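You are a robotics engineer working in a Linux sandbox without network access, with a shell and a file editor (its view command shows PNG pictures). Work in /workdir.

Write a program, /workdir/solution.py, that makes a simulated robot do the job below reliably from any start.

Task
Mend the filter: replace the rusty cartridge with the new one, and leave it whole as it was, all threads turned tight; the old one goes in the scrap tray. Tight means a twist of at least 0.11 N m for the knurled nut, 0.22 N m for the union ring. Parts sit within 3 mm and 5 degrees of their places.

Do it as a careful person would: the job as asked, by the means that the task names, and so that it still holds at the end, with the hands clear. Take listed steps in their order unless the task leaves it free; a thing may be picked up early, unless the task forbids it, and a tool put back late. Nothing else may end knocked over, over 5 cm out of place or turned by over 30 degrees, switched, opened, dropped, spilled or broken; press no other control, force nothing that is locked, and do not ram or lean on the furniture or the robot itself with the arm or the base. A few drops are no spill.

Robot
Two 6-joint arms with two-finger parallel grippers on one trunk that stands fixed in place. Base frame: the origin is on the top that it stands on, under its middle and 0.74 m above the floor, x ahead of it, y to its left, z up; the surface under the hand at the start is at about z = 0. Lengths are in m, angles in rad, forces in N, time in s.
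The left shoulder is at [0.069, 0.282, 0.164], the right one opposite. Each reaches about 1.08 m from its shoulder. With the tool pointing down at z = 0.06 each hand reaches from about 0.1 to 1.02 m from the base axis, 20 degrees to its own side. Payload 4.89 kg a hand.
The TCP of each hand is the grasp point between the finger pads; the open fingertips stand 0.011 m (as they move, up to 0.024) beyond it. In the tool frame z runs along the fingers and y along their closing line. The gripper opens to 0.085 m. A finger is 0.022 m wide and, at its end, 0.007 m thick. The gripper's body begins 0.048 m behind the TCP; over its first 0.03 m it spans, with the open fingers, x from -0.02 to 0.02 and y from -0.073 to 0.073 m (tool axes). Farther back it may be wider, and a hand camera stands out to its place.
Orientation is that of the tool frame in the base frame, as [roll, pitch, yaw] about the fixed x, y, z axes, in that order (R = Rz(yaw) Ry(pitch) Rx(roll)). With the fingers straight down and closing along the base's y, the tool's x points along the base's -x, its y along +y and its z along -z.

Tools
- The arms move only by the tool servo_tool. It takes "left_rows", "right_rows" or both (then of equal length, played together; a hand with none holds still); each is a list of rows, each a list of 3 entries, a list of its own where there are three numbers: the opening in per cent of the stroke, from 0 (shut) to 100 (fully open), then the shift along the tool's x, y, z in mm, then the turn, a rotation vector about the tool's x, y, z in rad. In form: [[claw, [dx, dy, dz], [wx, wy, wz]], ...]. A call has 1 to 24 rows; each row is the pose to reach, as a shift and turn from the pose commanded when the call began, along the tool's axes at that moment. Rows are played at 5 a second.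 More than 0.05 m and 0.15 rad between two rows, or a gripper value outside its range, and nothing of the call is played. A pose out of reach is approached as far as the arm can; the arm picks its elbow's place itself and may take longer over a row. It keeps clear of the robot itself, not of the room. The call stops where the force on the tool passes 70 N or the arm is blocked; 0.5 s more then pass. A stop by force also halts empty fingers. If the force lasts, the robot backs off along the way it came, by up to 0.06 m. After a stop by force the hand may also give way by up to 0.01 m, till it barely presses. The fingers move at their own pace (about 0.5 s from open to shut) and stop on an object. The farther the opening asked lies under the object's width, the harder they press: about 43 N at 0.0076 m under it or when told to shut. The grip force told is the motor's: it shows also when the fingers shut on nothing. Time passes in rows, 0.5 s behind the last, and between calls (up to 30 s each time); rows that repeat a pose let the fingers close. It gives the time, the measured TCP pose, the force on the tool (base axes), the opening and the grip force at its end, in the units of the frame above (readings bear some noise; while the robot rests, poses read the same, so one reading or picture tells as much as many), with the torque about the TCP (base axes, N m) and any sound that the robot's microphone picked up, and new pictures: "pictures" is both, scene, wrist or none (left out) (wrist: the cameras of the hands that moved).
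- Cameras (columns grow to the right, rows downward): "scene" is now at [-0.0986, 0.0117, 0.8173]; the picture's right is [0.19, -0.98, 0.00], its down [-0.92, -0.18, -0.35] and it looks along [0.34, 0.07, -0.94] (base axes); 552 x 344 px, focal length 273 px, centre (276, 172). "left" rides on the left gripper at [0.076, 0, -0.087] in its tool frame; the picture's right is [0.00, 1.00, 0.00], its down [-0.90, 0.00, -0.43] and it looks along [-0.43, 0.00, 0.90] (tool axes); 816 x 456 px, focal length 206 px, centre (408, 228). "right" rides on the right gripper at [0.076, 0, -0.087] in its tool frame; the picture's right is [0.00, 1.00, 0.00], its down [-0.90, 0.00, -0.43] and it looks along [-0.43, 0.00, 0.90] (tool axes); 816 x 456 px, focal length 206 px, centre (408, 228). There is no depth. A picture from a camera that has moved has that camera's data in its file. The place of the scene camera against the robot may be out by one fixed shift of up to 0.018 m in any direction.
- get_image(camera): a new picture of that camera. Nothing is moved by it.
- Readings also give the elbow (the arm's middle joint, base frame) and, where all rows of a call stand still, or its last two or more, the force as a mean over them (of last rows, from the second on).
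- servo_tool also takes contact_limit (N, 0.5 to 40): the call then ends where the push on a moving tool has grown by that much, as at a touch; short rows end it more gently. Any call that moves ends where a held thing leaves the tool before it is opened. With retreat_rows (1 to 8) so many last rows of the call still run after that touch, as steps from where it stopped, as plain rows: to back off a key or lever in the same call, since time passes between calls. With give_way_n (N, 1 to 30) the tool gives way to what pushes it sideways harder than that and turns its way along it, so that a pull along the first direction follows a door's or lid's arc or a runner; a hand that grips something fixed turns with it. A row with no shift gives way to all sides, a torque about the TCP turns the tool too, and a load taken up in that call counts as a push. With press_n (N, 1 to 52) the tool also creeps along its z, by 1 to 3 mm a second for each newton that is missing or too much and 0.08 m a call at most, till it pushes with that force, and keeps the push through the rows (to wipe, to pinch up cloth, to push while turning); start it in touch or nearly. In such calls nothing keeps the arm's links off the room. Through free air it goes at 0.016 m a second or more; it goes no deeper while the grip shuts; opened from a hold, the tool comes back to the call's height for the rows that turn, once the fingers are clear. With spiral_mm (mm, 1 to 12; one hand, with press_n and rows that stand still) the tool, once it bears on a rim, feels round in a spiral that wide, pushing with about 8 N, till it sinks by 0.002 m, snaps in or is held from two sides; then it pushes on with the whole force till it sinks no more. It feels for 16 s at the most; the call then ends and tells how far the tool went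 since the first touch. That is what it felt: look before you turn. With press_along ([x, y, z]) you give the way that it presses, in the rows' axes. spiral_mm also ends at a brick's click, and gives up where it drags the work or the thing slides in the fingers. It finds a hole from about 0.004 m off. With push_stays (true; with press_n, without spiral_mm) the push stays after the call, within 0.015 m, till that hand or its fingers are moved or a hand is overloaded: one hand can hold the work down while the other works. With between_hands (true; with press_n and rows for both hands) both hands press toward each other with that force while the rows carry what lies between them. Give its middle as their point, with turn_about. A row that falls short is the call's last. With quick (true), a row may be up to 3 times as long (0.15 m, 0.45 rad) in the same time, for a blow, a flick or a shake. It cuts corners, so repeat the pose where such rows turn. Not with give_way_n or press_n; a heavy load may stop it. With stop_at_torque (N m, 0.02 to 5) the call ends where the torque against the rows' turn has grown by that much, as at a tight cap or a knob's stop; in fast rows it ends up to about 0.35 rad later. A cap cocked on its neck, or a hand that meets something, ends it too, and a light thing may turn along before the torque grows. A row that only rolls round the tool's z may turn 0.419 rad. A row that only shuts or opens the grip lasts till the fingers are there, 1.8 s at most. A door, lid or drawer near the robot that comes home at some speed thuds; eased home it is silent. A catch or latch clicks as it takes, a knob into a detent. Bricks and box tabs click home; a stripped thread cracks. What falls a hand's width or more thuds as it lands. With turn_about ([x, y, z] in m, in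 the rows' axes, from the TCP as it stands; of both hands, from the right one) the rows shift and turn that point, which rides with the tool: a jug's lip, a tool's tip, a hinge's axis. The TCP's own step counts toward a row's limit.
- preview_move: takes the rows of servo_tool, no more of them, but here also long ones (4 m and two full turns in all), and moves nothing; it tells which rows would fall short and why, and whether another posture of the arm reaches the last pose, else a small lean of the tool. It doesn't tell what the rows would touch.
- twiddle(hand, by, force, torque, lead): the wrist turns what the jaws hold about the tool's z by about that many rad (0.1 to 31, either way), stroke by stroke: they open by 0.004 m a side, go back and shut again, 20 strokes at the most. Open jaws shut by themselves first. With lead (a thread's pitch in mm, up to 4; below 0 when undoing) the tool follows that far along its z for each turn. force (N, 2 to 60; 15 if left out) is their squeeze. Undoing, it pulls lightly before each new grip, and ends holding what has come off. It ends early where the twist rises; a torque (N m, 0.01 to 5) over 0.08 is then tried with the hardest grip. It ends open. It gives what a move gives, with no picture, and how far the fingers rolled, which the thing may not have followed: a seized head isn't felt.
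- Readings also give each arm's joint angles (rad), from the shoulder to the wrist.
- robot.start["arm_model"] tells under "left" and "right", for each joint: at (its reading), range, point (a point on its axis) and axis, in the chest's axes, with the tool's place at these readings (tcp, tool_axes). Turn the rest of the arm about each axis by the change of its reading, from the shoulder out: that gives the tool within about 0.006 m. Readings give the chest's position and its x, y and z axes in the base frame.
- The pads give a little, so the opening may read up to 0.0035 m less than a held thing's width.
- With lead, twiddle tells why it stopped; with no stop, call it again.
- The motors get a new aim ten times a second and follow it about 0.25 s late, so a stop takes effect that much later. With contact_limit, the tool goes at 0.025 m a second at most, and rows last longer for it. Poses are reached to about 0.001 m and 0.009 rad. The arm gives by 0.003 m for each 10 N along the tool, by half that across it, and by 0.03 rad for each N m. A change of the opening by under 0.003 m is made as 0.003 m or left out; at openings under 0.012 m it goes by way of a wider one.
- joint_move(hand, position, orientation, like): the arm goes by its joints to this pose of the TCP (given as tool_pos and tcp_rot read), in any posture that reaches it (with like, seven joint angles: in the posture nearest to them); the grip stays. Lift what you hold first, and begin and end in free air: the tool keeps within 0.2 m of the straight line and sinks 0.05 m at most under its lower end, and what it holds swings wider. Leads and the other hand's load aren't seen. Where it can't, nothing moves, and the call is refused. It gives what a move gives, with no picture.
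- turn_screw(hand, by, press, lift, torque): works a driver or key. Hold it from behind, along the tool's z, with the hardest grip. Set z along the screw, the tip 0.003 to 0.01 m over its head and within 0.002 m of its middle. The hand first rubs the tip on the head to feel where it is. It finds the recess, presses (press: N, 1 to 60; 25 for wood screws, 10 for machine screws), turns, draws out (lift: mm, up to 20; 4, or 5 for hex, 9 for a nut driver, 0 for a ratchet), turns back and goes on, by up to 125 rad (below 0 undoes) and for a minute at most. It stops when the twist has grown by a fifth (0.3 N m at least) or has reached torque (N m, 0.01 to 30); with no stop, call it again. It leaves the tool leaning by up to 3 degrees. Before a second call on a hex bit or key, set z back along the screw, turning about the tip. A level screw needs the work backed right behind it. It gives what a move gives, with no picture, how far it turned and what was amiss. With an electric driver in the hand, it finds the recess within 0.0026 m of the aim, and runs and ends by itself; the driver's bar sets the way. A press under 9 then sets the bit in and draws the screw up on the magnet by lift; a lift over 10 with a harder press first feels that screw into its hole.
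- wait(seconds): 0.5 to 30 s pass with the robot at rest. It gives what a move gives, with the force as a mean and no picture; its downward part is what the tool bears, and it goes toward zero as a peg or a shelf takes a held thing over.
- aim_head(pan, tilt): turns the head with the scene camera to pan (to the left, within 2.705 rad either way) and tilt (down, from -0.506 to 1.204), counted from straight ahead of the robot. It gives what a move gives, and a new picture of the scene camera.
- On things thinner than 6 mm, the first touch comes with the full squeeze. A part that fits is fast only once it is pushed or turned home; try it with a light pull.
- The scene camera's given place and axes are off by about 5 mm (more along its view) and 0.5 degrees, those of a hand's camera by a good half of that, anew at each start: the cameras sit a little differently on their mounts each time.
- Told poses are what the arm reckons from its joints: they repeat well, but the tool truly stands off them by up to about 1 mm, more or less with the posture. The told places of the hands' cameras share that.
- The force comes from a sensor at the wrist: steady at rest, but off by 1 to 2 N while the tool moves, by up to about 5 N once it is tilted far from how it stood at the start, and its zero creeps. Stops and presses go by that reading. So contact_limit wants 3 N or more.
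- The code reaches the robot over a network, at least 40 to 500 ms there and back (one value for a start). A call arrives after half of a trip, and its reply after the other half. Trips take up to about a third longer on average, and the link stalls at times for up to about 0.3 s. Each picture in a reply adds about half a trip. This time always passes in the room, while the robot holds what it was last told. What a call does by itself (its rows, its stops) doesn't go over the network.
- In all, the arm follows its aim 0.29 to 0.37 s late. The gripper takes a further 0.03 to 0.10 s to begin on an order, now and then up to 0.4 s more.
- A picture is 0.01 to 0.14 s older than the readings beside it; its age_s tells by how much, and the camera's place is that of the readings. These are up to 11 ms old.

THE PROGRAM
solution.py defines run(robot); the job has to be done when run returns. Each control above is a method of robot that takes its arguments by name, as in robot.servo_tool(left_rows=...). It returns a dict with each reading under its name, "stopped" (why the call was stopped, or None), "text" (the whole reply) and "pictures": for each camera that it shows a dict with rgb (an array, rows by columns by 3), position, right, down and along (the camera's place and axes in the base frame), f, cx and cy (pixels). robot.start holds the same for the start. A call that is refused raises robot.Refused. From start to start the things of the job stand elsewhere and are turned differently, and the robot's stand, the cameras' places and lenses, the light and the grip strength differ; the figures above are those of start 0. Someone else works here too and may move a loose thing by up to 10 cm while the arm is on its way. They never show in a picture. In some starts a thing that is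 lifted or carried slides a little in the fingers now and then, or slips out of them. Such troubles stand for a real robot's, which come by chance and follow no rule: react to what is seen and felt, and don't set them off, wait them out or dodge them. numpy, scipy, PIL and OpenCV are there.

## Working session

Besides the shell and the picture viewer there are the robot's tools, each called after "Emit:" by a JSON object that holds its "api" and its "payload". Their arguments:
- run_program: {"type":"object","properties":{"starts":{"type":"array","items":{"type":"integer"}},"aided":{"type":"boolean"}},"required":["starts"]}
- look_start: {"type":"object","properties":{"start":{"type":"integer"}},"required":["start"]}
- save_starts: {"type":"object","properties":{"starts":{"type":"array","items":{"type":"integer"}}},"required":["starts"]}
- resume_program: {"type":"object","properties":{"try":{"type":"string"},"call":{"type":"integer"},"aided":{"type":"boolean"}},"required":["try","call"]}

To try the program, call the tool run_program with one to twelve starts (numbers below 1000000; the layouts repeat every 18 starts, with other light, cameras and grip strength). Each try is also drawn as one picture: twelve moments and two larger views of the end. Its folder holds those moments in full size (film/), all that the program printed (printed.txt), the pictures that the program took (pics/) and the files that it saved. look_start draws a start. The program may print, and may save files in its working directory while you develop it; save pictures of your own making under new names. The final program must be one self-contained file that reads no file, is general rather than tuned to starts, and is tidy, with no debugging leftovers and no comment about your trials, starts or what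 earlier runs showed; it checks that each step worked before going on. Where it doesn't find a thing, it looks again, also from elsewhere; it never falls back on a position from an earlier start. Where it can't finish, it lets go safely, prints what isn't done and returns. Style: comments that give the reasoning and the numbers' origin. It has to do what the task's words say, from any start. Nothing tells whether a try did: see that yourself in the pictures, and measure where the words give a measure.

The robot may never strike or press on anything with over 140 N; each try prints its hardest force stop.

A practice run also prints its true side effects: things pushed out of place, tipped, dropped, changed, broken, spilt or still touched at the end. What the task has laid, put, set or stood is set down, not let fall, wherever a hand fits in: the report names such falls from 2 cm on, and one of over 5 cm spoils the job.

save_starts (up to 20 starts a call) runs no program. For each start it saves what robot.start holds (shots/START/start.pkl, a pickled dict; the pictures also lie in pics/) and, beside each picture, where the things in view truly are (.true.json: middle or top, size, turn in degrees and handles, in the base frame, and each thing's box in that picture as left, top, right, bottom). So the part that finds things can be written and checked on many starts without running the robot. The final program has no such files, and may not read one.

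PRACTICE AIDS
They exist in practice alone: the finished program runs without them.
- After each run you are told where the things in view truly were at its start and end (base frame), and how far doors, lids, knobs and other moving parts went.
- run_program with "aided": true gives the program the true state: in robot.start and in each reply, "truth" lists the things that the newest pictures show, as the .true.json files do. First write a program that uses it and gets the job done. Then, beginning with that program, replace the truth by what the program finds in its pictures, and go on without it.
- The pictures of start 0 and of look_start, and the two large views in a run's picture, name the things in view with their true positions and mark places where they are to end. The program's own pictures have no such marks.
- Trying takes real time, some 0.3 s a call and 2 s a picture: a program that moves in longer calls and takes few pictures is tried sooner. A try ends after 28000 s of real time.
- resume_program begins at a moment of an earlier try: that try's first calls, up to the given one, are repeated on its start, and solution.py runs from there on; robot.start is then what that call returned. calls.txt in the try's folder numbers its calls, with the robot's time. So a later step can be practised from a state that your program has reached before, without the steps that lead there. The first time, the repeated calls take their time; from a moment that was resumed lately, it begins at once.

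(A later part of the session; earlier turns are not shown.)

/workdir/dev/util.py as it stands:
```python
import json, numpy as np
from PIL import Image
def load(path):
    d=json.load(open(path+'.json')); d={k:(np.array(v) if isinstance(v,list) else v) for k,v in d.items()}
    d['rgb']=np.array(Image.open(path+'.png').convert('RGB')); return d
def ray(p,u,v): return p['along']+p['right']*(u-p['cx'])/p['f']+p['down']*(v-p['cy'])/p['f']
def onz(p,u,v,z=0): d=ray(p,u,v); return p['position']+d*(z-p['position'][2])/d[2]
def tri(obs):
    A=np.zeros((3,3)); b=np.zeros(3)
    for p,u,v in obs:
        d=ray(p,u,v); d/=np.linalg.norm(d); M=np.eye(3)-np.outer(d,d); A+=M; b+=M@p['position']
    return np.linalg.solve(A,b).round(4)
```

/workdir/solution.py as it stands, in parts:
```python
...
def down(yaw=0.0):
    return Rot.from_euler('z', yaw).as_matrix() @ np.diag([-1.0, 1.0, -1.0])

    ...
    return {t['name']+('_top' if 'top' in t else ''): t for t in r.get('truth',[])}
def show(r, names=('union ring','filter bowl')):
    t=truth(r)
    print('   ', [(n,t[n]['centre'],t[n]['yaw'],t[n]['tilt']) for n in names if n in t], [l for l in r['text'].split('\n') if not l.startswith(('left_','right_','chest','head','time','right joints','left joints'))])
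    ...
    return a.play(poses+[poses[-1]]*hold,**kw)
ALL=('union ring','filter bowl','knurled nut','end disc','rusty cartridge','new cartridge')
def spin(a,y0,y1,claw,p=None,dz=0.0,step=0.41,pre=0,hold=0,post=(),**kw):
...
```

```bash
cd /workdir
cat > dev/p_motion.py <<'EOF'
# ---------------------------------------------------------------- moving a hand

def attitude(yaw, tilt=0.0):
    """Tool axes, fingers down. At yaw 0 the camera is on the -x side and looks toward +x;
    a tilt leans the fingertips the way the camera looks."""
    turn = Rotation.from_euler('z', yaw).as_matrix()
    return turn @ np.diag([-1.0, 1.0, -1.0]) @ Rotation.from_euler('y', -tilt).as_matrix()


def wrap(angle):
    return (angle + np.pi) % (2 * np.pi) - np.pi


class Hand:
    """One arm. Rows are relative to the commanded pose, so that pose is tracked here as
    (place, yaw, tilt), with the yaw unwrapped as the last joint has it."""

    def __init__(self, robot, name):
        self.robot, self.name = robot, name
        self.read(robot.start)
        self.aim, self.axes = self.pos.copy(), self.rot.copy()
        self.yaw, self.tilt = self.felt_yaw(self.joints[0] - self.joints[6] if name == 'right'
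                                            else self.joints[6] - self.joints[0]), 0.0
        self.gap = min(self.width, STROKE)

    def read(self, reply):
        get = lambda key: reply.get(self.name + '_' + key)
        self.reply = reply
        self.pos = np.array(get('tool_pos'))
        self.rot = Rotation.from_euler('xyz', get('tcp_rot')).as_matrix()
        self.force = np.array(get('mean force') or get('contact_force'))
        self.torque = np.array(get('ft_torque'))
        self.width, self.squeeze = get('grip_width'), get('grip_force')
        self.joints = np.array(get('joint angles'))

    def felt_yaw(self, near):
        return near + wrap(np.arctan2(-self.rot[0, 1], self.rot[1, 1]) - near)

    def rows(self, poses):
        rows, last = [], np.zeros(3)
        for gap, place, yaw, tilt in poses:
            turn = Rotation.from_matrix(self.axes.T @ attitude(yaw, tilt)).as_rotvec()
            # A long roll passes half a turn: keep the rotation vector continuous.
            size = np.linalg.norm(turn)
            if size > 1e-9 and np.linalg.norm(last) > 2.0:
                other = turn * (1 - 2 * np.pi / size)
                turn = min(turn, other, key=lambda t: np.linalg.norm(t - last))
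            if tilt == 0 and self.tilt == 0 and self.upright:
                turn = np.array([0.0, 0.0, self.yaw - yaw])
            last = turn
            shift = 1000 * self.axes.T @ (place - self.aim)
            rows.append([float(np.clip(100 * gap / STROKE, 0, 100)), shift.tolist(), turn.tolist()])
        return rows

    upright = property(lambda self: np.allclose(self.axes, attitude(self.yaw), atol=1e-7))

    def play(self, poses, **options):
        """Play (gap, place, yaw, tilt) poses; returns why the robot stopped early, or None."""
        for first in range(0, len(poses), 24):
            part = poses[first:first + 24]
            self.read(self.robot.servo_tool(**{self.name + '_rows': self.rows(part)}, **options))
            stopped = self.reply['stopped']
            if stopped:
                # The command now lies about where the tool has got to.
                yaws = [self.yaw] + [pose[2] for pose in part]
                if np.ptp(yaws) > 1e-6:
                    roll = self.joints[0] - self.joints[6] if self.tilt == 0 else np.mean(yaws)
                    self.yaw = self.felt_yaw(roll if self.name == 'right' else self.yaw)
                if abs(part[-1][3] - self.tilt) > 1e-6:
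                    self.tilt = np.arctan2(-self.rot[2, 0], -self.rot[2, 2])
                self.aim, self.gap = self.pos.copy(), part[-1][0]
            else:
                self.gap, self.aim, self.yaw, self.tilt = part[-1]
                if 'press_n' in options:
                    self.aim = np.array([*self.aim[:2], self.pos[2]])
            self.axes = attitude(self.yaw, self.tilt)
            if stopped:
                return stopped
        return None

    def line(self, place=None, yaw=None, tilt=None, gap=None, step=0.04, turn=0.14, start=None):
        """Poses along a straight line, from the commanded pose or from start."""
        gap0, place0, yaw0, tilt0 = start or (self.gap, self.aim, self.yaw, self.tilt)
        place = place0 if place is None else np.array(place, float)
        yaw, tilt = yaw0 if yaw is None else yaw, tilt0 if tilt is None else tilt
        count = int(np.ceil(max(np.linalg.norm(place - place0) / step,
                                np.hypot(yaw - yaw0, tilt - tilt0) / turn, 1) - 1e-9))
        return [(gap0 if gap is None else gap, place0 + s * (place - place0),
                 yaw0 + s * (yaw - yaw0), tilt0 + s * (tilt - tilt0))
                for s in np.arange(1, count + 1) / count]

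    def move(self, place=None, yaw=None, tilt=None, gap=None, step=0.04, turn=0.14, hold=0, **options):
        poses = self.line(place, yaw, tilt, gap, step, turn)
        return self.play(poses + poses[-1:] * hold, **options)

    def fingers(self, gap, hold=0):
        return self.move(gap=gap, hold=hold)

    def settle(self, place, within=0.0003, tries=5):
        """Every move ends up to a millimetre off, anew each time: nudge till the reading agrees."""
        place = np.array(place, float)
        for _ in range(tries):
            miss = place - self.pos
            if np.linalg.norm(miss[:2]) <= within and abs(miss[2]) < 0.001:
                break
            stopped = self.move(self.aim + 0.7 * miss)
            if stopped:
                return stopped
        return None

    def picture(self):
        self.read(self.robot.get_image(camera=self.name))
        return self.reply['pictures'][self.name]

EOF
cat > dev/p_room.py <<'EOF'
# ---------------------------------------------------------------- room for the arm

def heading(angle):
    return np.array([np.cos(angle), np.sin(angle), 0.0])


def outside(*gaps):
    """Distance from a convex solid, given how far a point lies beyond each of its faces."""
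    gaps = np.array(gaps)
    return np.linalg.norm(np.maximum(gaps, 0), axis=0) + np.minimum(gaps.max(axis=0), 0)


def post(xy, radius, top):
    return lambda p: outside(np.hypot(p[:, 0] - xy[0], p[:, 1] - xy[1]) - radius, p[:, 2] - top)


def block(xy, yaw, half, top):
    def distance(p):
        d = p - [xy[0], xy[1], 0]
        return outside(np.abs(d @ heading(yaw)) - half[0], np.abs(d @ heading(yaw + np.pi / 2)) - half[1],
                       p[:, 2] - top)
    return distance


def bar(a, b, radius):
    """A cylinder with flat ends from a to b."""
    length = np.linalg.norm(b - a)
    way = (b - a) / length

    def distance(p):
        along = (p - a) @ way
        return outside(np.linalg.norm(p - a - along[:, None] * way, axis=1) - radius, -along, along - length)
    return distance


def easel(foot, facing):
    """The leaflet: a board that leans back from its foot edge, on a flat stand."""
    def distance(p):
        d = p - [foot[0], foot[1], 0]
        behind = -d @ heading(facing)
        return outside(np.abs(d @ heading(facing + np.pi / 2)) - LEAFLET_WIDTH / 2,
                       p[:, 2] * np.sin(LEAFLET_LEAN) - behind * np.cos(LEAFLET_LEAN),
                       behind - LEAFLET_DEPTH, p[:, 2] - LEAFLET_HEIGHT)
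    return distance


def shoulder(base, inward):
    """Shoulder housing and upper arm of an arm whose shoulder points along the angle inward."""
    hub = np.array([*base, SHOULDER_Z])
    arm = hub + 0.138 * heading(inward)
    return [bar(hub, hub + 0.205 * heading(inward), 0.062), bar(arm, arm + [0, 0, 0.45], 0.056),
            post(base, 0.078, 0.23)]


# The trunk, triangulated from the hand camera: foot, bracket and camera mast.
TRUNK = [post((0, 0), 0.062, 0.04), block((-0.04, 0), 0, (0.12, 0.028), 0.107),
         block((-0.06, 0), 0, (0.10, 0.025), 0.9)]


def tip_length(width):
    """How far the fingertips reach beyond the TCP (felt on the table at five openings)."""
    return float(np.interp(width, [0.0, 0.023, 0.038, 0.06, 0.085], [0.0243, 0.0241, 0.0228, 0.0191, 0.011]))


def swivel(place, yaw=0.0, tilt=0.0):
    """The right arm's first joint for a tool pose, and the middle of its wrist."""
    wrist = place - WRIST_BACK * attitude(yaw, tilt)[:, 2]
    d = wrist[:2] - RIGHT_BASE
    return np.arctan2(d[1], d[0]) - np.arcsin(min(1.0, WRIST_ASIDE / np.hypot(*d))), wrist


def clearance(solids, place, yaw, tilt=0.0, gap=STROKE):
    """Least distance of the right hand and wrist, modelled as balls, from the solids and from
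    the arm's own shoulder."""
    place, axes, tip = np.array(place, float), attitude(yaw, tilt), tip_length(gap)
    balls = [(0.076, 0, -0.087, 0.02), (0.05, 0, -0.10, 0.02), (0, 0, -0.068, 0.022)]
    balls += [(0, 0, z, 0.04) for z in (-0.105, -0.135, -0.17, -0.205)]
    for s in (-1, 1):
        balls += [(x, s * (gap / 2 + 0.004), tip - 0.005, 0.006) for x in (-0.006, 0.006)]
        balls += [(0, s * (gap / 2 + 0.007), tip - 0.022, 0.013), (0, s * (gap / 2 + 0.012), tip - 0.045, 0.018),
                  (0, s * (0.04 + 0.15 * gap), -0.062, 0.022), (0, s * 0.04, -0.09, 0.022)]
    balls = np.array(balls)
    points, radii = place + balls[:, :3] @ axes.T, balls[:, 3]
    first, wrist = swivel(place, yaw, tilt)
    inward = heading(first + np.pi / 2)
    back = np.cross(inward, axes[:, 2])
    back /= np.linalg.norm(back)
    links = [wrist + s * back for s in (-0.02, 0.04, 0.1)]
    links += [wrist + 0.1 * back - s * inward for s in (-0.02, 0.05, 0.1, 0.14)]
    # The elbow folds no further than brings the wrist within 0.15 m of the shoulder.
    fold = links[2] - np.array([*RIGHT_BASE, SHOULDER_Z]) - WRIST_ASIDE * inward
    least = np.linalg.norm(fold) - 0.15
    least = min(least, np.hypot(*(wrist[:2] - RIGHT_BASE)) - WRIST_ASIDE - 0.04)
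    own = shoulder(RIGHT_BASE, first + np.pi / 2)
    least = min(least, *((solid(points) - radii).min() for solid in (own[0], own[2])))
    points, radii = np.vstack([points, links]), np.r_[radii, [0.045] * len(links)]
    return min(least, *((solid(points) - radii).min() for solid in solids))

EOF
cat > dev/p_head.py <<'EOF'
import cv2
import numpy as np
from scipy.optimize import least_squares
from scipy.spatial.transform import Rotation

# The robot, from its arm model.
STROKE = 0.085
RIGHT_BASE, LEFT_BASE = np.array([0.06, -0.42]), np.array([0.06, 0.42])
SHOULDER_Z, WRIST_BACK, WRIST_ASIDE = 0.164, 0.242, 0.1333
LEAFLET_WIDTH, LEAFLET_DEPTH, LEAFLET_HEIGHT, LEAFLET_LEAN = 0.42, 0.195, 0.265, np.radians(24)

EOF
cat > dev/a1.py <<'EOF'
TILT=np.radians(50)
def ring_pose(c, yaw, z, gap, back=0.0):
    return (gap, np.array([*c, z]) - attitude(yaw,TILT)@[-0.003,0,0.010] - back*heading(yaw), yaw, TILT)
ALL=('union ring','filter bowl','knurled nut','end disc','rusty cartridge','new cartridge')
class Job:
    def __init__(s, robot):
        s.robot=robot; s.h=Hand(robot,'right'); s.l=Hand(robot,'left'); s.T={}; s.n=0
        s.note(robot.start)
    def note(s,r):
        for t in r.get('truth',[]):
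            if t['name']=='scrap tray' and 'top' not in t: continue
            old=s.T.get(t['name']); s.T[t['name']]=t
    def xy(s,n): t=s.T[n]; return np.array(t.get('centre',t.get('top'))[:2])
    def log(s,tag,names=(),st=None):
        h=s.h; s.note(h.reply)
        extra=[l for l in h.reply['text'].split('\n') if not l.startswith(('left_','right_','chest','head','time','right joints','left joints','taken','stopped in row'))]
        print(f"{tag:14s} t{h.reply['time']:.0f} p{h.pos.round(4)} y{h.yaw:.2f} F{h.force.round(1)} Tz{h.torque[2]:.2f} w{h.width} g{h.squeeze}", [(n[:6],s.T[n]['centre'],s.T[n]['yaw'],s.T[n]['tilt']) for n in names], (h.reply['stopped'] or '')[:110], extra or '')
    def pic(s,tag,names=()):
        s.h.picture(); s.log('pic '+tag,names)
    def solids(s,skip=()):
        out=list(TRUNK)+s.left
        t=s.T['leaflet']; f=np.radians(t['yaw'])-np.pi/2
        out.append(easel(s.xy('leaflet')+0.0965*heading(f)[:2],f))
        if 'tray' not in skip: out.append(block(s.xy('scrap tray'),np.radians(s.T['scrap tray']['yaw']),(0.066,0.056),0.026))
        if 'filter' not in skip: out+= [post(s.c,0.03,0.075),post(s.c,s.fr,0.18),block(s.c,0,(0.04,0.085),0.012),block(s.c,0,(0.016,0.058),0.048)]
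        for n,(xy,r,top) in s.loose.items():
            if n not in skip: out.append(post(xy,r,top))
        return out
    def park_left(s):
        s.left=[]; t=s.T['leaflet']; f=np.radians(t['yaw'])-np.pi/2
        leaf=easel(s.xy('leaflet')+0.0965*heading(f)[:2],f)
        best=None
        for a in np.arange(0,1.21,0.1):
            cap=np.array([*LEFT_BASE,SHOULDER_Z])+0.205*heading(a-np.pi/2)+np.array([0.062*(np.cos(k)*heading(a)+[0,0,np.sin(k)]) for k in np.arange(0,6.28,0.5)])
            if leaf(cap).min()<0.03: break
            pts=np.array([[*s.c,0.16],[*s.xy('new cartridge'),0.16]])
            room=min(x(pts).min() for x in shoulder(LEFT_BASE,a-np.pi/2))
            if best is None or min(room,0.14)>best[0]+0.003: best=(min(room,0.14),a)
        a=best[1]; print('left',best)
        l=s.l; l.move([*l.aim[:2],0.55])
        l.move(np.array([*LEFT_BASE,0.66])+0.36*heading(a)+WRIST_ASIDE*heading(a-np.pi/2),yaw=a)
        print('left q',l.joints,l.reply['stopped']); s.left=shoulder(LEFT_BASE,a-np.pi/2)
    def travel(s,xy,z,yaw,high,gap=None):
        h=s.h
        P=h.line([*h.aim[:2],max(high,h.aim[2])],step=0.03) if h.aim[2]<high-1e-4 else []
        P+=h.line([*xy,high],yaw,0.0,gap,step=0.04,turn=0.3,start=P[-1] if P else None)
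        if z<high: P+=h.line([*xy,z],step=0.03,start=P[-1])
        st=h.play(P,quick=True)
        if st: s.log('TRAVEL STOP',ALL); s.pic('stop',ALL); s.robot.get_image(camera='scene'); raise StopIteration
    def best_yaw(s,xy,z,gap,skip,pref=np.pi/2):
        S=s.solids(skip); q=swivel(np.array([*xy,z]))[0]
        c=[(min(0.03,min(clearance(S,[*xy,z+d],y,0,gap) for d in (0,0.05,0.1)))-0.002*abs(y-pref),y) for y in pref+np.arange(-12,13)*np.pi/12 if abs(q-y)<2.9]
        return max(c)
    def spot(s,r,z,gap,far=0.0):
        S=s.solids(); best=None
        for x in np.arange(0.10,0.44,0.02):
            for y in np.arange(-0.34,0.30,0.02):
                d=np.hypot(*(np.array([x,y])-s.c))
                room=min(f(np.array([[x,y,0.005]]))[0] for f in S)-r
                if room<0.035 or d<far: continue
                sc=min(room,0.07)+min(0.04,clearance(S,[x,y,z],np.pi/2,0,gap))-0.1*d
                if best is None or sc>best[0]: best=(sc,np.array([x,y]))
        print('spot',best); return best[1]
    def sector(s):
        S=s.solids(('filter',)); Y=np.radians(np.arange(30,161,5))
        cl=np.array([clearance(S,*ring_pose(s.c,y,0.067,0.075)[1:],0.075) for y in Y])
        print('sector',(cl*1000).round().astype(int))
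        best=(0,)
        for i in range(len(Y)):
            for j in range(i+1,min(i+15,len(Y))):
                m=cl[i:j+1].min()
                if m>0.012: best=max(best,((j-i)+100*min(m,0.04),Y[i],Y[j]))
        print(np.degrees(best[1:])); return best[1:]
    def pick(s,n,z,gap,skip):
        h=s.h; xy=s.xy(n); sc,y=s.best_yaw(xy,z,gap,(n,)+skip); print('pick',n,xy,sc,y)
        s.travel(xy,z+0.06,y,0.22,gap); s.pic('above',(n,))
        if np.linalg.norm(s.xy(n)-xy)>0.004: print('MOVED',n); s.loose[n]=(s.xy(n),)+s.loose[n][1:]; return s.pick(n,z,gap,skip)
        xy=s.xy(n); h.move([*xy,z],step=0.02); h.settle([*xy,z]); s.pic('at',(n,))
        h.fingers(0); s.pic('grip',(n,)); s.loose.pop(n,None)
    def put(s,n,xy,z,high,gap,r,top,yaw=np.pi/2):
        h=s.h; s.travel(xy,z+0.012,yaw,high); s.pic('over',(n,))
        h.move([*xy,z-0.008],step=0.004,contact_limit=4); s.log('down')
        h.fingers(gap); s.pic('put',(n,)); s.loose[n]=(s.xy(n),r,top)
    def arc(s,y0,y1,z0,z1,gap,step):
        n=int(np.ceil(abs(y1-y0)/step)); return [ring_pose(s.c,y0+(y1-y0)*k/n,z0+(z1-z0)*k/n,gap) for k in range(1,n+1)]
    def enter(s,y,z):
        h=s.h; p=ring_pose(s.c,y,0.22,STROKE,0.02)
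        h.move([*h.aim[:2],max(h.aim[2],0.24)]); h.move(p[1]+[0,0,0.03],y,TILT,STROKE,turn=0.25,quick=True)
        h.move(ring_pose(s.c,y,0.13,STROKE,0.02)[1],step=0.03); s.pic('side',('union ring',))
        h.move(ring_pose(s.c,y,z,STROKE)[1],step=0.02,hold=2); s.pic('at ring')
    def leave(s):
        h=s.h; h.fingers(STROKE); h.move(ring_pose(s.c,h.yaw,0.13,STROKE,0.02)[1],step=0.03); s.pic('side',('union ring',)); h.move(h.aim+[0,0,0.12])
    def go(s):
        h=s.h; s.c=c=s.xy('union ring'); s.fr=0.024; s.loose={'new cartridge':(s.xy('new cartridge'),0.015,0.075)}
        s.park_left()
        s.travel((0.24,0.0),0.34,0.0,0.34); s.pic('overview')
        s.travel((0.22,0.17),0.34,0.0,0.34); s.pic('overview')
        for y in (0,0.5,1,1.5):
            s.travel(c,0.24 if y in (0,1) else 0.215,(y-0.25)*np.pi,0.24); s.pic('cal',('new cartridge',))
        s.travel(c+[0,0.06],0.22,np.pi/2,0.24); s.pic('cal',('new cartridge',))
        s.loose={'new cartridge':(s.xy('new cartridge'),0.015,0.075)}
        sec=s.sector()
        if not sec or sec[1]-sec[0]<0.7:
            s.pick('new cartridge',0.078,0.055,()); xy=s.spot(0.015,0.078,0.055,0.28); s.put('new cartridge',xy,0.078,0.28,0.055,0.015,0.075); sec=s.sector()
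        y0,y1=sec; z=0.067; s.enter(y0,z); dz=(y1-y0)/2/np.pi*0.002; turned=0
        while True:
            P=[] if turned==0 else [(0.074,h.aim,h.yaw,TILT)]+s.arc(y1,y0,z,z,0.074,0.145)
            P+=[ring_pose(c,y0,z,0.074)]*2+[ring_pose(c,y0,z,0.045)]+s.arc(y0,y1,z,z+dz,0.045,0.13)
            h.play(P); z+=dz; turned+=y1-y0; s.log('ring %.2f'%(turned/6.283))
            if turned>2.9*6.283:
                f=h.force[2]; h.move(h.aim+[0,0,0.004],hold=3); s.log('pull'); free=h.force[2]-f>-3; h.move(h.aim-[0,0,0.004])
                if free or turned>25: break
        s.leave()
        s.travel(c,0.16,np.pi/2,0.23,0.066); s.pic('at bowl'); h.fingers(0,2); s.pic('grip',ALL[:2])
        h.move([*c,0.19],step=0.01); s.log('lift'); h.move([*c,0.29],step=0.025); s.pic('lift',ALL[:2]); s.fr=0.018
        s.put('filter bowl',s.spot(0.03,0.094,0.066),0.094,0.29,0.066,0.03,0.113)
        s.travel(c,0.21,np.pi/2,0.22,0.04); s.pic('nut')
        q=swivel(np.array([*c,0.18]))[0]; ya,yb=q-2.85,q+2.85
        for y in (ya,ya+1.57,ya+3.14,ya+4.71):
            h.move(yaw=y,turn=0.41); s.pic('cal')
        h.move(yaw=ya,turn=0.41); z=0.181; h.move([*c,z],step=0.01); h.settle([*c,z]); s.pic('at nut'); turned=0
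        while True:
            if turned: h.play([(0.034,h.aim,h.yaw,0)]+h.line(yaw=ya,gap=0.034,turn=0.41))
            z+=0.0009; h.play([(0.012,h.aim,h.yaw,0)]+h.line(h.aim+[0,0,0.0009],yb,gap=0.012,turn=0.41)); turned+=yb-ya; s.log('nut %.2f'%(turned/6.283))
            if turned>5*6.283:
                f=h.force[2]; h.move(h.aim+[0,0,0.003],hold=3); s.log('pull')
                if h.force[2]-f>-3 or turned>60: break
                h.move(h.aim-[0,0,0.003])
        h.fingers(0); h.move([*c,0.21],step=0.01); s.pic('lift',ALL[2:3])
        s.put('knurled nut',s.spot(0.012,0.026,0.045),0.026,0.21,0.045,0.012,0.012)
        s.travel(c,0.1715,np.pi/2,0.22,0.052); h.settle([*c,0.1715]); s.pic('at disc'); h.fingers(0); s.pic('grip'); h.move([*c,0.21],step=0.01); s.pic('lift',ALL[3:4])
        s.put('end disc',s.spot(0.017,0.0255,0.055),0.0255,0.21,0.055,0.017,0.01)
        s.travel(c,0.145,np.pi/2,0.22,0.05); h.settle([*c,0.145]); s.pic('at cart'); h.fingers(0); s.pic('grip'); h.move([*c,0.255],step=0.02); s.pic('lift',ALL[4:5]); s.fr=0.004
        xy=s.xy('scrap tray'); y=s.best_yaw(xy,0.078,0.05,('tray',)); print(y)
        s.travel(xy,0.2,y[1],0.255); s.pic('tray'); print(xy,s.xy('scrap tray'))
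        s.put('rusty cartridge',s.xy('scrap tray'),0.078,0.2,0.05,0.015,0.08,y[1])
        s.pick('new cartridge',0.074,0.055,())
        s.travel(c,0.25,np.pi/2,0.255); h.settle([*c,0.25]); s.pic('over rod',ALL[5:])
        h.move([*c,0.165],step=0.01,contact_limit=6); s.log('in'); h.move([*c,0.135],step=0.004,contact_limit=8); s.pic('seated',ALL[5:])
        h.fingers(0.05); s.pic('rel',ALL[5:])
        s.pick('end disc',0.0255,0.055,())
        s.travel(c,0.197,np.pi/2,0.22); h.settle([*c,0.197]); s.pic('over rod',ALL[3:4])
        h.move([*c,0.165],step=0.003,contact_limit=5); s.pic('seated',ALL[3:4]); h.fingers(0.05); s.pic('rel',ALL[3:])
        s.pick('knurled nut',0.026,0.045,())
        s.travel(c,0.197,yb,0.22); h.settle([*c,0.197]); s.pic('over rod',ALL[2:3])
        h.move([*c,0.18],step=0.002,contact_limit=4); s.pic('on rod',ALL[2:3])
        for k in range(9):
            if k: h.play([(0.034,h.aim,h.yaw,0)]+h.line(yaw=yb,gap=0.034,turn=0.41)); h.fingers(0.012)
            st=h.move(h.aim-[0,0,0.0009],ya,turn=0.41 if k<5 else 0.15,hold=2,stop_at_torque=0.06); s.pic('screw',ALL[2:4])
            if st: break
        for k in range(12):
            if h.yaw<ya+0.2: h.play([(0.034,h.aim,h.yaw,0)]+h.line(yaw=yb,gap=0.034,turn=0.41)); h.fingers(0)
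            h.move(yaw=h.yaw-0.1,gap=0,hold=2); s.pic('tight',ALL[2:3])
            if h.torque[2]>0.2: break
        h.fingers(0.04); s.pic('rel',ALL[2:])
        s.fr=0.018; s.pick('filter bowl',0.094,0.066,())
        s.travel(c,0.28,np.pi/2,0.29); h.settle([*c,0.28]); s.pic('over rod',ALL[:2])
        h.move([*c,0.18],step=0.01,contact_limit=6); s.log('in'); h.move([*c,0.15],step=0.004,contact_limit=12); s.pic('seated',ALL[:2]); h.fingers(0.066); s.pic('rel',ALL[:2])
        y0,y1=s.sector(); z=0.073; s.enter(y1,z); dz=(y1-y0)/2/np.pi*0.002; turned=0
        for k in range(30):
            P=[] if k==0 else [(0.074,h.aim,h.yaw,TILT)]+s.arc(h.yaw,y1,z,z,0.074,0.145)
            h.play(P+[ring_pose(c,y1,z,0.074)]*2+[ring_pose(c,y1,z,0.045)]*2); t0=h.torque[2]
            st=h.play(s.arc(y1,y0,z-0.001*(k<3),z-dz-0.001*(k<3),0.045,0.13 if turned<2.6*6.283 else 0.06),stop_at_torque=0.25); turned+=y1-h.yaw; z-=dz; s.pic('ring %.2f %.2f'%(turned/6.283,t0),ALL[:1])
            if st: break
        for k in range(10):
            if h.yaw<y0+0.05: h.play([(0.074,h.aim,h.yaw,TILT)]+s.arc(h.yaw,y1,z,z,0.074,0.145)); h.fingers(0.045)
            h.play(s.arc(h.yaw,h.yaw-0.05,z,z,0.045,0.05)*3); s.pic('tight',ALL[:1])
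            if h.torque[2]-t0>0.6: break
        h.fingers(STROKE); s.log('open'); s.leave(); s.travel((0.24,0),0.34,0,0.34); s.pic('end',ALL)
def run(robot):
    try: Job(robot).go()
    except StopIteration: pass
EOF
cat dev/p_head.py dev/p_motion.py dev/p_room.py dev/a1.py > solution.py
cat > dev/t1.py <<'EOF'
import sys,pickle,json; sys.path.insert(0,'/workdir')
from solution import *
class R: pass
for st in range(18):
    r=R(); r.start=pickle.load(open(f'shots/{st}/start.pkl','rb')); r.start['truth']=json.load(open(f'shots/{st}/pics/000_scene.true.json'))['things']
    s=Job(r); s.l.move=lambda *a,**k:None
    s.c=s.xy('union ring'); s.fr=0.024; s.loose={'new cartridge':(s.xy('new cartridge'),0.015,0.075)}
    import io,contextlib
    b=io.StringIO()
    with contextlib.redirect_stdout(b):
        s.park_left(); sec=s.sector(); y=s.best_yaw(s.xy('new cartridge'),0.075,0.055,('new cartridge',)); y2=s.best_yaw(s.xy('scrap tray'),0.078,0.05,('tray',))
    L=b.getvalue().replace('np.float64','').split('\n')
    print(st,round(float(L[0].split(',')[1].strip(' ()')),1),np.degrees(sec).round(),np.round(y,3),np.round(y2,3))
EOF
python3 dev/t1.py
```

```text
0 1.2 [ 80. 150.] [0.03  1.571] [0.03  1.571]
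1 1.2 [ 90. 160.] [0.016 2.618] [0.03  1.571]
2 0.0 [ 80. 150.] [0.03  1.571] [0.03  1.571]
3 1.2 [ 70. 125.] [0.03  1.571] [0.03  1.571]
4 0.3 [ 60. 105.] [0.029 1.833] [0.03  1.571]
5 0.0 [ 90. 160.] [0.008 1.571] [0.016 1.571]
6 1.2 [120. 160.] [0.03  1.571] [0.03  1.571]
7 1.2 [105. 155.] [0.013 3.665] [0.029 2.094]
8 1.2 [ 90. 160.] [0.028 2.618] [0.03  1.571]
9 1.2 [ 70. 100.] [0.006 2.88 ] [0.03  1.571]
10 1.2 [100. 155.] [0.006 0.524] [0.03  1.571]
11 0.0 [ 75. 145.] [0.018 1.571] [0.016 1.571]
12 1.2 [ 70. 135.] [-0.005  1.571] [0.03  1.571]
13 0.3 [ 60. 130.] [0.03  1.571] [0.03  1.571]
14 1.2 [ 70. 140.] [0.03  1.571] [0.03  1.571]
15 1.2 [ 90. 160.] [-0.025  1.571] [0.03  1.571]
16 1.1 [ 90. 160.] [-0.048  1.571] [0.03  1.571]
17 0.3 [60. 90.] [0.029 2.094] [0.03  1.571]
```

```bash
cd /workdir; python3 - <<'EOF'
import sys; sys.path.insert(0,'dev')
from util import *
import cv2
out=[]
for f in ['runs/002_start0/pics/007_right','runs/007_start9/pics/005_left','runs/007_start8/pics/005_left','runs/006_start8/pics/196_right']:
    p=load(f); im=cv2.resize((255*(p['rgb']/255.)**0.6).astype(np.uint8),None,fx=2,fy=2)
    for x,col in ((0.04,(255,0,0)),(0.0,(0,255,0)),(-0.04,(255,255,0))):
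        for z in np.arange(0.1,0.8,0.05):
            d=np.array([x,0.003,z])-p['position']; w=d@p['along']
            if w>0.02: cv2.circle(im,(int(2*(p['cx']+p['f']*(d@p['right'])/w)),int(2*(p['cy']+p['f']*(d@p['down'])/w))),2,col,-1)
    out.append(im)
Image.fromarray(np.hstack([out[0][:500,1000:1632],out[1][300:800,450:950],out[3][:500,600:1100]])).save('v1.png')
EOF
```

```text
(no output)
```

View /workdir/v1.png

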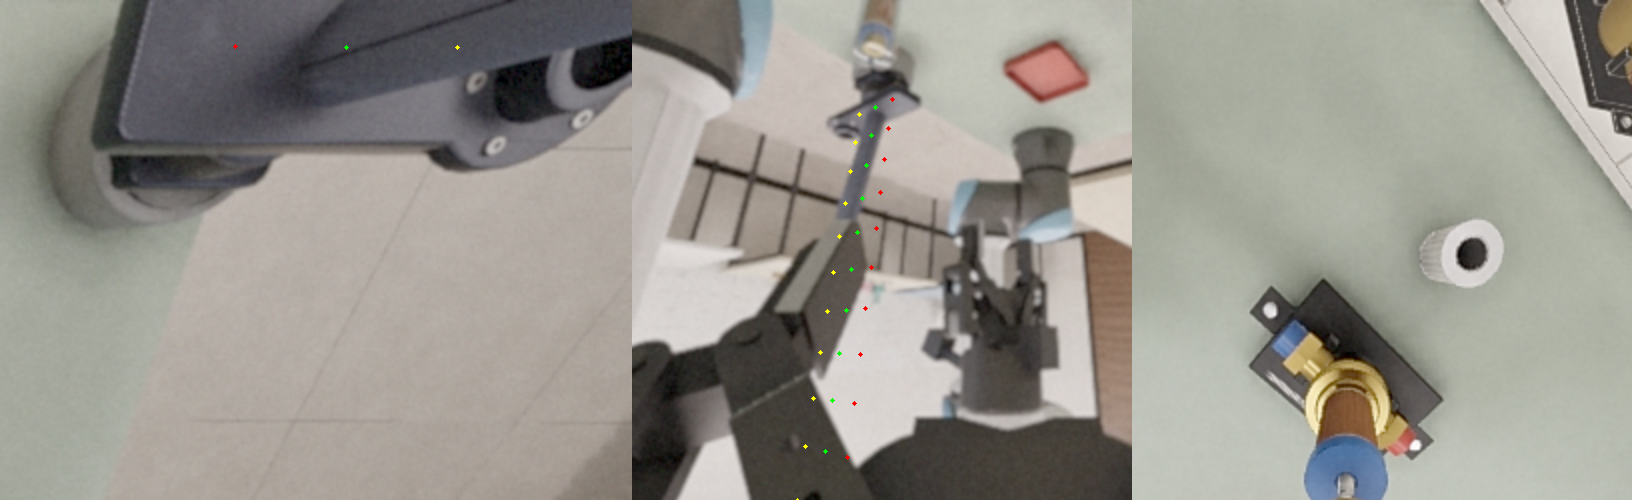

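```bash
cd /workdir; python3 - <<'EOF'
s=open('dev/p_room.py').read()
s=s.replace("block((-0.06, 0), 0, (0.10, 0.025), 0.9)]","bar(np.array([0.0, 0, 0.1]), np.array([-0.135, 0, 0.8]), 0.022)]")
open('dev/p_room.py','w').write(s)
EOF
cat dev/p_head.py dev/p_motion.py dev/p_room.py dev/a1.py > solution.py; python3 dev/t1.py | tr '\n' ';'
```

```text
0 1.2 [ 80. 150.] [0.03  1.571] [0.03  1.571];1 1.2 [ 90. 160.] [0.027 2.88 ] [0.03  1.571];2 0.0 [ 80. 150.] [0.03  1.571] [0.03  1.571];3 1.2 [ 60. 125.] [0.03  1.571] [0.03  1.571];4 0.3 [ 55. 105.] [0.029 1.833] [0.03  1.571];5 0.0 [ 90. 160.] [0.029 1.833] [0.016 1.571];6 1.2 [120. 160.] [0.03  1.571] [0.03  1.571];7 1.2 [105. 155.] [0.013 3.665] [0.029 2.094];8 1.2 [ 90. 160.] [0.028 2.618] [0.03  1.571];9 1.2 [ 60. 100.] [0.006 2.88 ] [0.03  1.571];10 1.2 [100. 155.] [0.006 0.524] [0.03  1.571];11 0.0 [ 75. 145.] [0.03  1.571] [0.016 1.571];12 1.2 [ 60. 130.] [0.018 1.571] [0.03  1.571];13 0.3 [ 60. 130.] [0.03  1.571] [0.03  1.571];14 1.2 [ 65. 135.] [0.03  1.571] [0.03  1.571];15 1.2 [ 90. 160.] [0.019 1.571] [0.03  1.571];16 1.1 [ 90. 160.] [0.004 1.571] [0.03  1.571];17 0.3 [55. 90.] [0.029 2.094] [0.03  1.571];
```

Emit:
{"api": "run_program", "payload": {"starts": [0,16], "aided": true}}

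```text
start 0: the program crashed; ended at 8 s after 4 calls; force stops 0; side effects: none; picture: runs/008_start0/film.png
truly, at the start (base frame, m): new cartridge middle [0.227, -0.025, 0.038], turned -11.0 degrees; end disc middle [0.19, 0.15, 0.15], turned -90.0 degrees; filter bowl middle [0.19, 0.15, 0.122], turned -90.0 degrees; knurled nut middle [0.19, 0.15, 0.161], turned -90.0 degrees; union ring middle [0.19, 0.15, 0.065], turned -90.0 degrees; rusty cartridge middle [0.19, 0.15, 0.109], turned -90.0 degrees; scrap tray top [0.21, -0.18, 0.004], turned -90.0 degrees; leaflet middle [0.436, 0.163, 0.133], turned -87.0 degrees
truly, at the end (base frame, m): new cartridge middle [0.227, -0.025, 0.038], turned -11.0 degrees; end disc middle [0.19, 0.15, 0.15], turned -90.0 degrees; filter bowl middle [0.19, 0.15, 0.122], turned -90.0 degrees; knurled nut middle [0.19, 0.15, 0.161], turned -90.0 degrees; union ring middle [0.19, 0.15, 0.065], turned -90.0 degrees; rusty cartridge middle [0.19, 0.15, 0.109], turned -90.0 degrees; scrap tray top [0.21, -0.18, 0.004], turned -90.0 degrees; leaflet middle [0.436, 0.163, 0.133], turned -87.0 degrees; scrap tray middle [0.21, -0.18, 0.013], turned -90.0 degrees
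left (0.14, np.float64(1.2000000000000002))
left q [-1.206  0.054  0.     0.59   0.646  1.566 -0.007] None
Traceback (most recent call last):
  File "solution.py", line 394, in run
    try: Job(robot).go()
         ~~~~~~~~~~~~~^^
  File "solution.py", line 319, in go
    s.travel((0.24,0.0),0.34,0.0,0.34); s.pic('overview')
                                        ~~~~~^^^^^^^^^^^^
  File "solution.py", line 242, in pic
    s.h.picture(); s.log('pic '+tag,names)
    ~~~~~~~~~~~^^
  File "solution.py", line 123, in picture
    self.read(self.robot.get_image(camera=self.name))
    ~~~~~~~~~^^^^^^^^^^^^^^^^^^^^^^^^^^^^^^^^^^^^^^^^
  File "solution.py", line 41, in read
    self.rot = Rotation.from_euler('xyz', get('tcp_rot')).as_matrix()
               ~~~~~~~~~~~~~~~~~~~^^^^^^^^^^^^^^^^^^^^^^^
  File "scipy/spatial/transform/_rotation.pyx", line 1428, in scipy.spatial.transform._rotation.Rotation.from_euler
  File "scipy/spatial/transform/_rotation.pyx", line 541, in scipy.spatial.transform._rotation._format_angles
ValueError: Expected `angles` to be at most 2-dimensional with width equal to number of axes specified, got () for shape

start 16: the program crashed; ended at 7 s after 4 calls; force stops 0; side effects: none; picture: runs/008_start16/film.png
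truly, at the start (base frame, m): new cartridge middle [0.077, 0.067, 0.038], turned 69.0 degrees; end disc middle [0.14, 0.15, 0.15], turned -90.0 degrees; filter bowl middle [0.14, 0.15, 0.122], turned -90.0 degrees; knurled nut middle [0.14, 0.15, 0.161], turned -90.0 degrees; union ring middle [0.14, 0.15, 0.065], turned -90.0 degrees; rusty cartridge middle [0.14, 0.15, 0.109], turned -90.0 degrees; scrap tray top [0.13, -0.077, 0.004], turned 83.0 degrees; leaflet middle [0.394, 0.267, 0.133], turned -69.0 degrees; scrap tray middle [0.13, -0.077, 0.013], turned 83.0 degrees
truly, at the end (base frame, m): new cartridge middle [0.077, 0.067, 0.038], turned 69.0 degrees; end disc middle [0.14, 0.15, 0.15], turned -90.0 degrees; filter bowl middle [0.14, 0.15, 0.122], turned -90.0 degrees; knurled nut middle [0.14, 0.15, 0.161], turned -90.0 degrees; union ring middle [0.14, 0.15, 0.065], turned -90.0 degrees; rusty cartridge middle [0.14, 0.15, 0.109], turned -90.0 degrees; scrap tray top [0.13, -0.077, 0.004], turned 83.0 degrees; scrap tray middle [0.13, -0.077, 0.013], turned 83.0 degrees; leaflet middle [0.394, 0.267, 0.133], turned -69.0 degrees
left (0.14, np.float64(1.1))
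left q [-1.101  0.058  0.     0.585  0.642  1.571 -0.003] None
Traceback (most recent call last):
  File "solution.py", line 394, in run
    try: Job(robot).go()
         ~~~~~~~~~~~~~^^
  File "solution.py", line 319, in go
    s.travel((0.24,0.0),0.34,0.0,0.34); s.pic('overview')
                                        ~~~~~^^^^^^^^^^^^
  File "solution.py", line 242, in pic
    s.h.picture(); s.log('pic '+tag,names)
    ~~~~~~~~~~~^^
  File "solution.py", line 123, in picture
    self.read(self.robot.get_image(camera=self.name))
    ~~~~~~~~~^^^^^^^^^^^^^^^^^^^^^^^^^^^^^^^^^^^^^^^^
  File "solution.py", line 41, in read
    self.rot = Rotation.from_euler('xyz', get('tcp_rot')).as_matrix()
               ~~~~~~~~~~~~~~~~~~~^^^^^^^^^^^^^^^^^^^^^^^
  File "scipy/spatial/transform/_rotation.pyx", line 1428, in scipy.spatial.transform._rotation.Rotation.from_euler
  File "scipy/spatial/transform/_rotation.pyx", line 541, in scipy.spatial.transform._rotation._format_angles
ValueError: Expected `angles` to be at most 2-dimensional with width equal to number of axes specified, got () for shape
```

```bash
cd /workdir; ls runs
```

```text
002_start0
003_start8
004_start8
005_start8
006_start8
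007_start8
007_start9
008_start0
008_start16
```

```bash
cd /workdir; python3 - <<'EOF'
s=open('dev/p_motion.py').read()
s=s.replace("""        self.read(self.robot.get_image(camera=self.name))
        return self.reply['pictures'][self.name]""","""        return self.robot.get_image(camera=self.name)['pictures'][self.name]""")
open('dev/p_motion.py','w').write(s)
s=open('dev/a1.py').read()
s=s.replace("s.h.picture(); s.log","s.note(s.robot.get_image(camera='right')); s.log")
open('dev/a1.py','w').write(s)
EOF
cat dev/p_head.py dev/p_motion.py dev/p_room.py dev/a1.py > solution.py
cat > dev/mock.py <<'EOF'
import sys,pickle,json,copy,numpy as np; sys.path.insert(0,'/workdir')
from scipy.spatial.transform import Rotation as Rot
import solution as S
class Mock:
    class Refused(Exception): pass
    def __init__(s,st):
        s.start=pickle.load(open(f'/workdir/shots/{st}/start.pkl','rb')); s.start['truth']=json.load(open(f'/workdir/shots/{st}/pics/000_scene.true.json'))['things']
        s.r=copy.deepcopy(s.start); s.r['text']=''; s.n=0
    def get_image(s,camera): return {'pictures':s.start['pictures'],'text':'','stopped':None}
    def servo_tool(s,left_rows=None,right_rows=None,quick=False,**k):
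        n='left' if left_rows else 'right'; rows=left_rows or right_rows; assert 1<=len(rows)<=24
        lp,lw=np.zeros(3),np.zeros(3)
        for c,p,w in rows:
            assert 0<=c<=100
            d=(Rot.from_rotvec(lw).inv()*Rot.from_rotvec(w)).as_rotvec(); lim=0.45 if quick else 0.419 if np.hypot(*d[:2])<1e-6 else 0.15
            assert np.linalg.norm(d)<=lim and np.linalg.norm(np.array(p)-lp)<=(150 if quick else 50),(d,p,lp)
            lp,lw=np.array(p),np.array(w)
        R=Rot.from_euler('xyz',s.r[n+'_tcp_rot']); s.r=dict(s.r)
        s.r[n+'_tool_pos']=list(s.r[n+'_tool_pos']+R.apply(lp/1000)); s.r[n+'_tcp_rot']=list((R*Rot.from_rotvec(lw)).as_euler('xyz')); s.r[n+'_grip_width']=c*0.00085
        s.r['time']+=0.2*len(rows)+0.8; s.n+=1
        return s.r
if __name__=='__main__':
    m=Mock(int(sys.argv[1])); S.run(m); print(m.n,m.r['time'])
EOF
python3 dev/mock.py 16 | tail -4 | cut -c1-200
```

```text
open           t640 p[0.1463 0.1428 0.0655] y2.29 F[0. 0. 0.] Tz0.00 w0.08499999999999998 g0.1 []  ['']
pic side       t642 p[0.1595 0.1278 0.1341] y2.29 F[0. 0. 0.] Tz0.00 w0.08499999999999998 g0.1 [('union ', [0.14, 0.15, 0.065], -90.0, 0)]  ['']
pic end        t647 p[0.24 0.   0.34] y0.00 F[0. 0. 0.] Tz0.00 w0.08499999999999998 g0.1 [('union ', [0.14, 0.15, 0.065], -90.0, 0), ('filter', [0.14, 0.15, 0.122], -90.0, 0), ('knurle', [0.14, 0.15, 
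227 646.6000000000007
```

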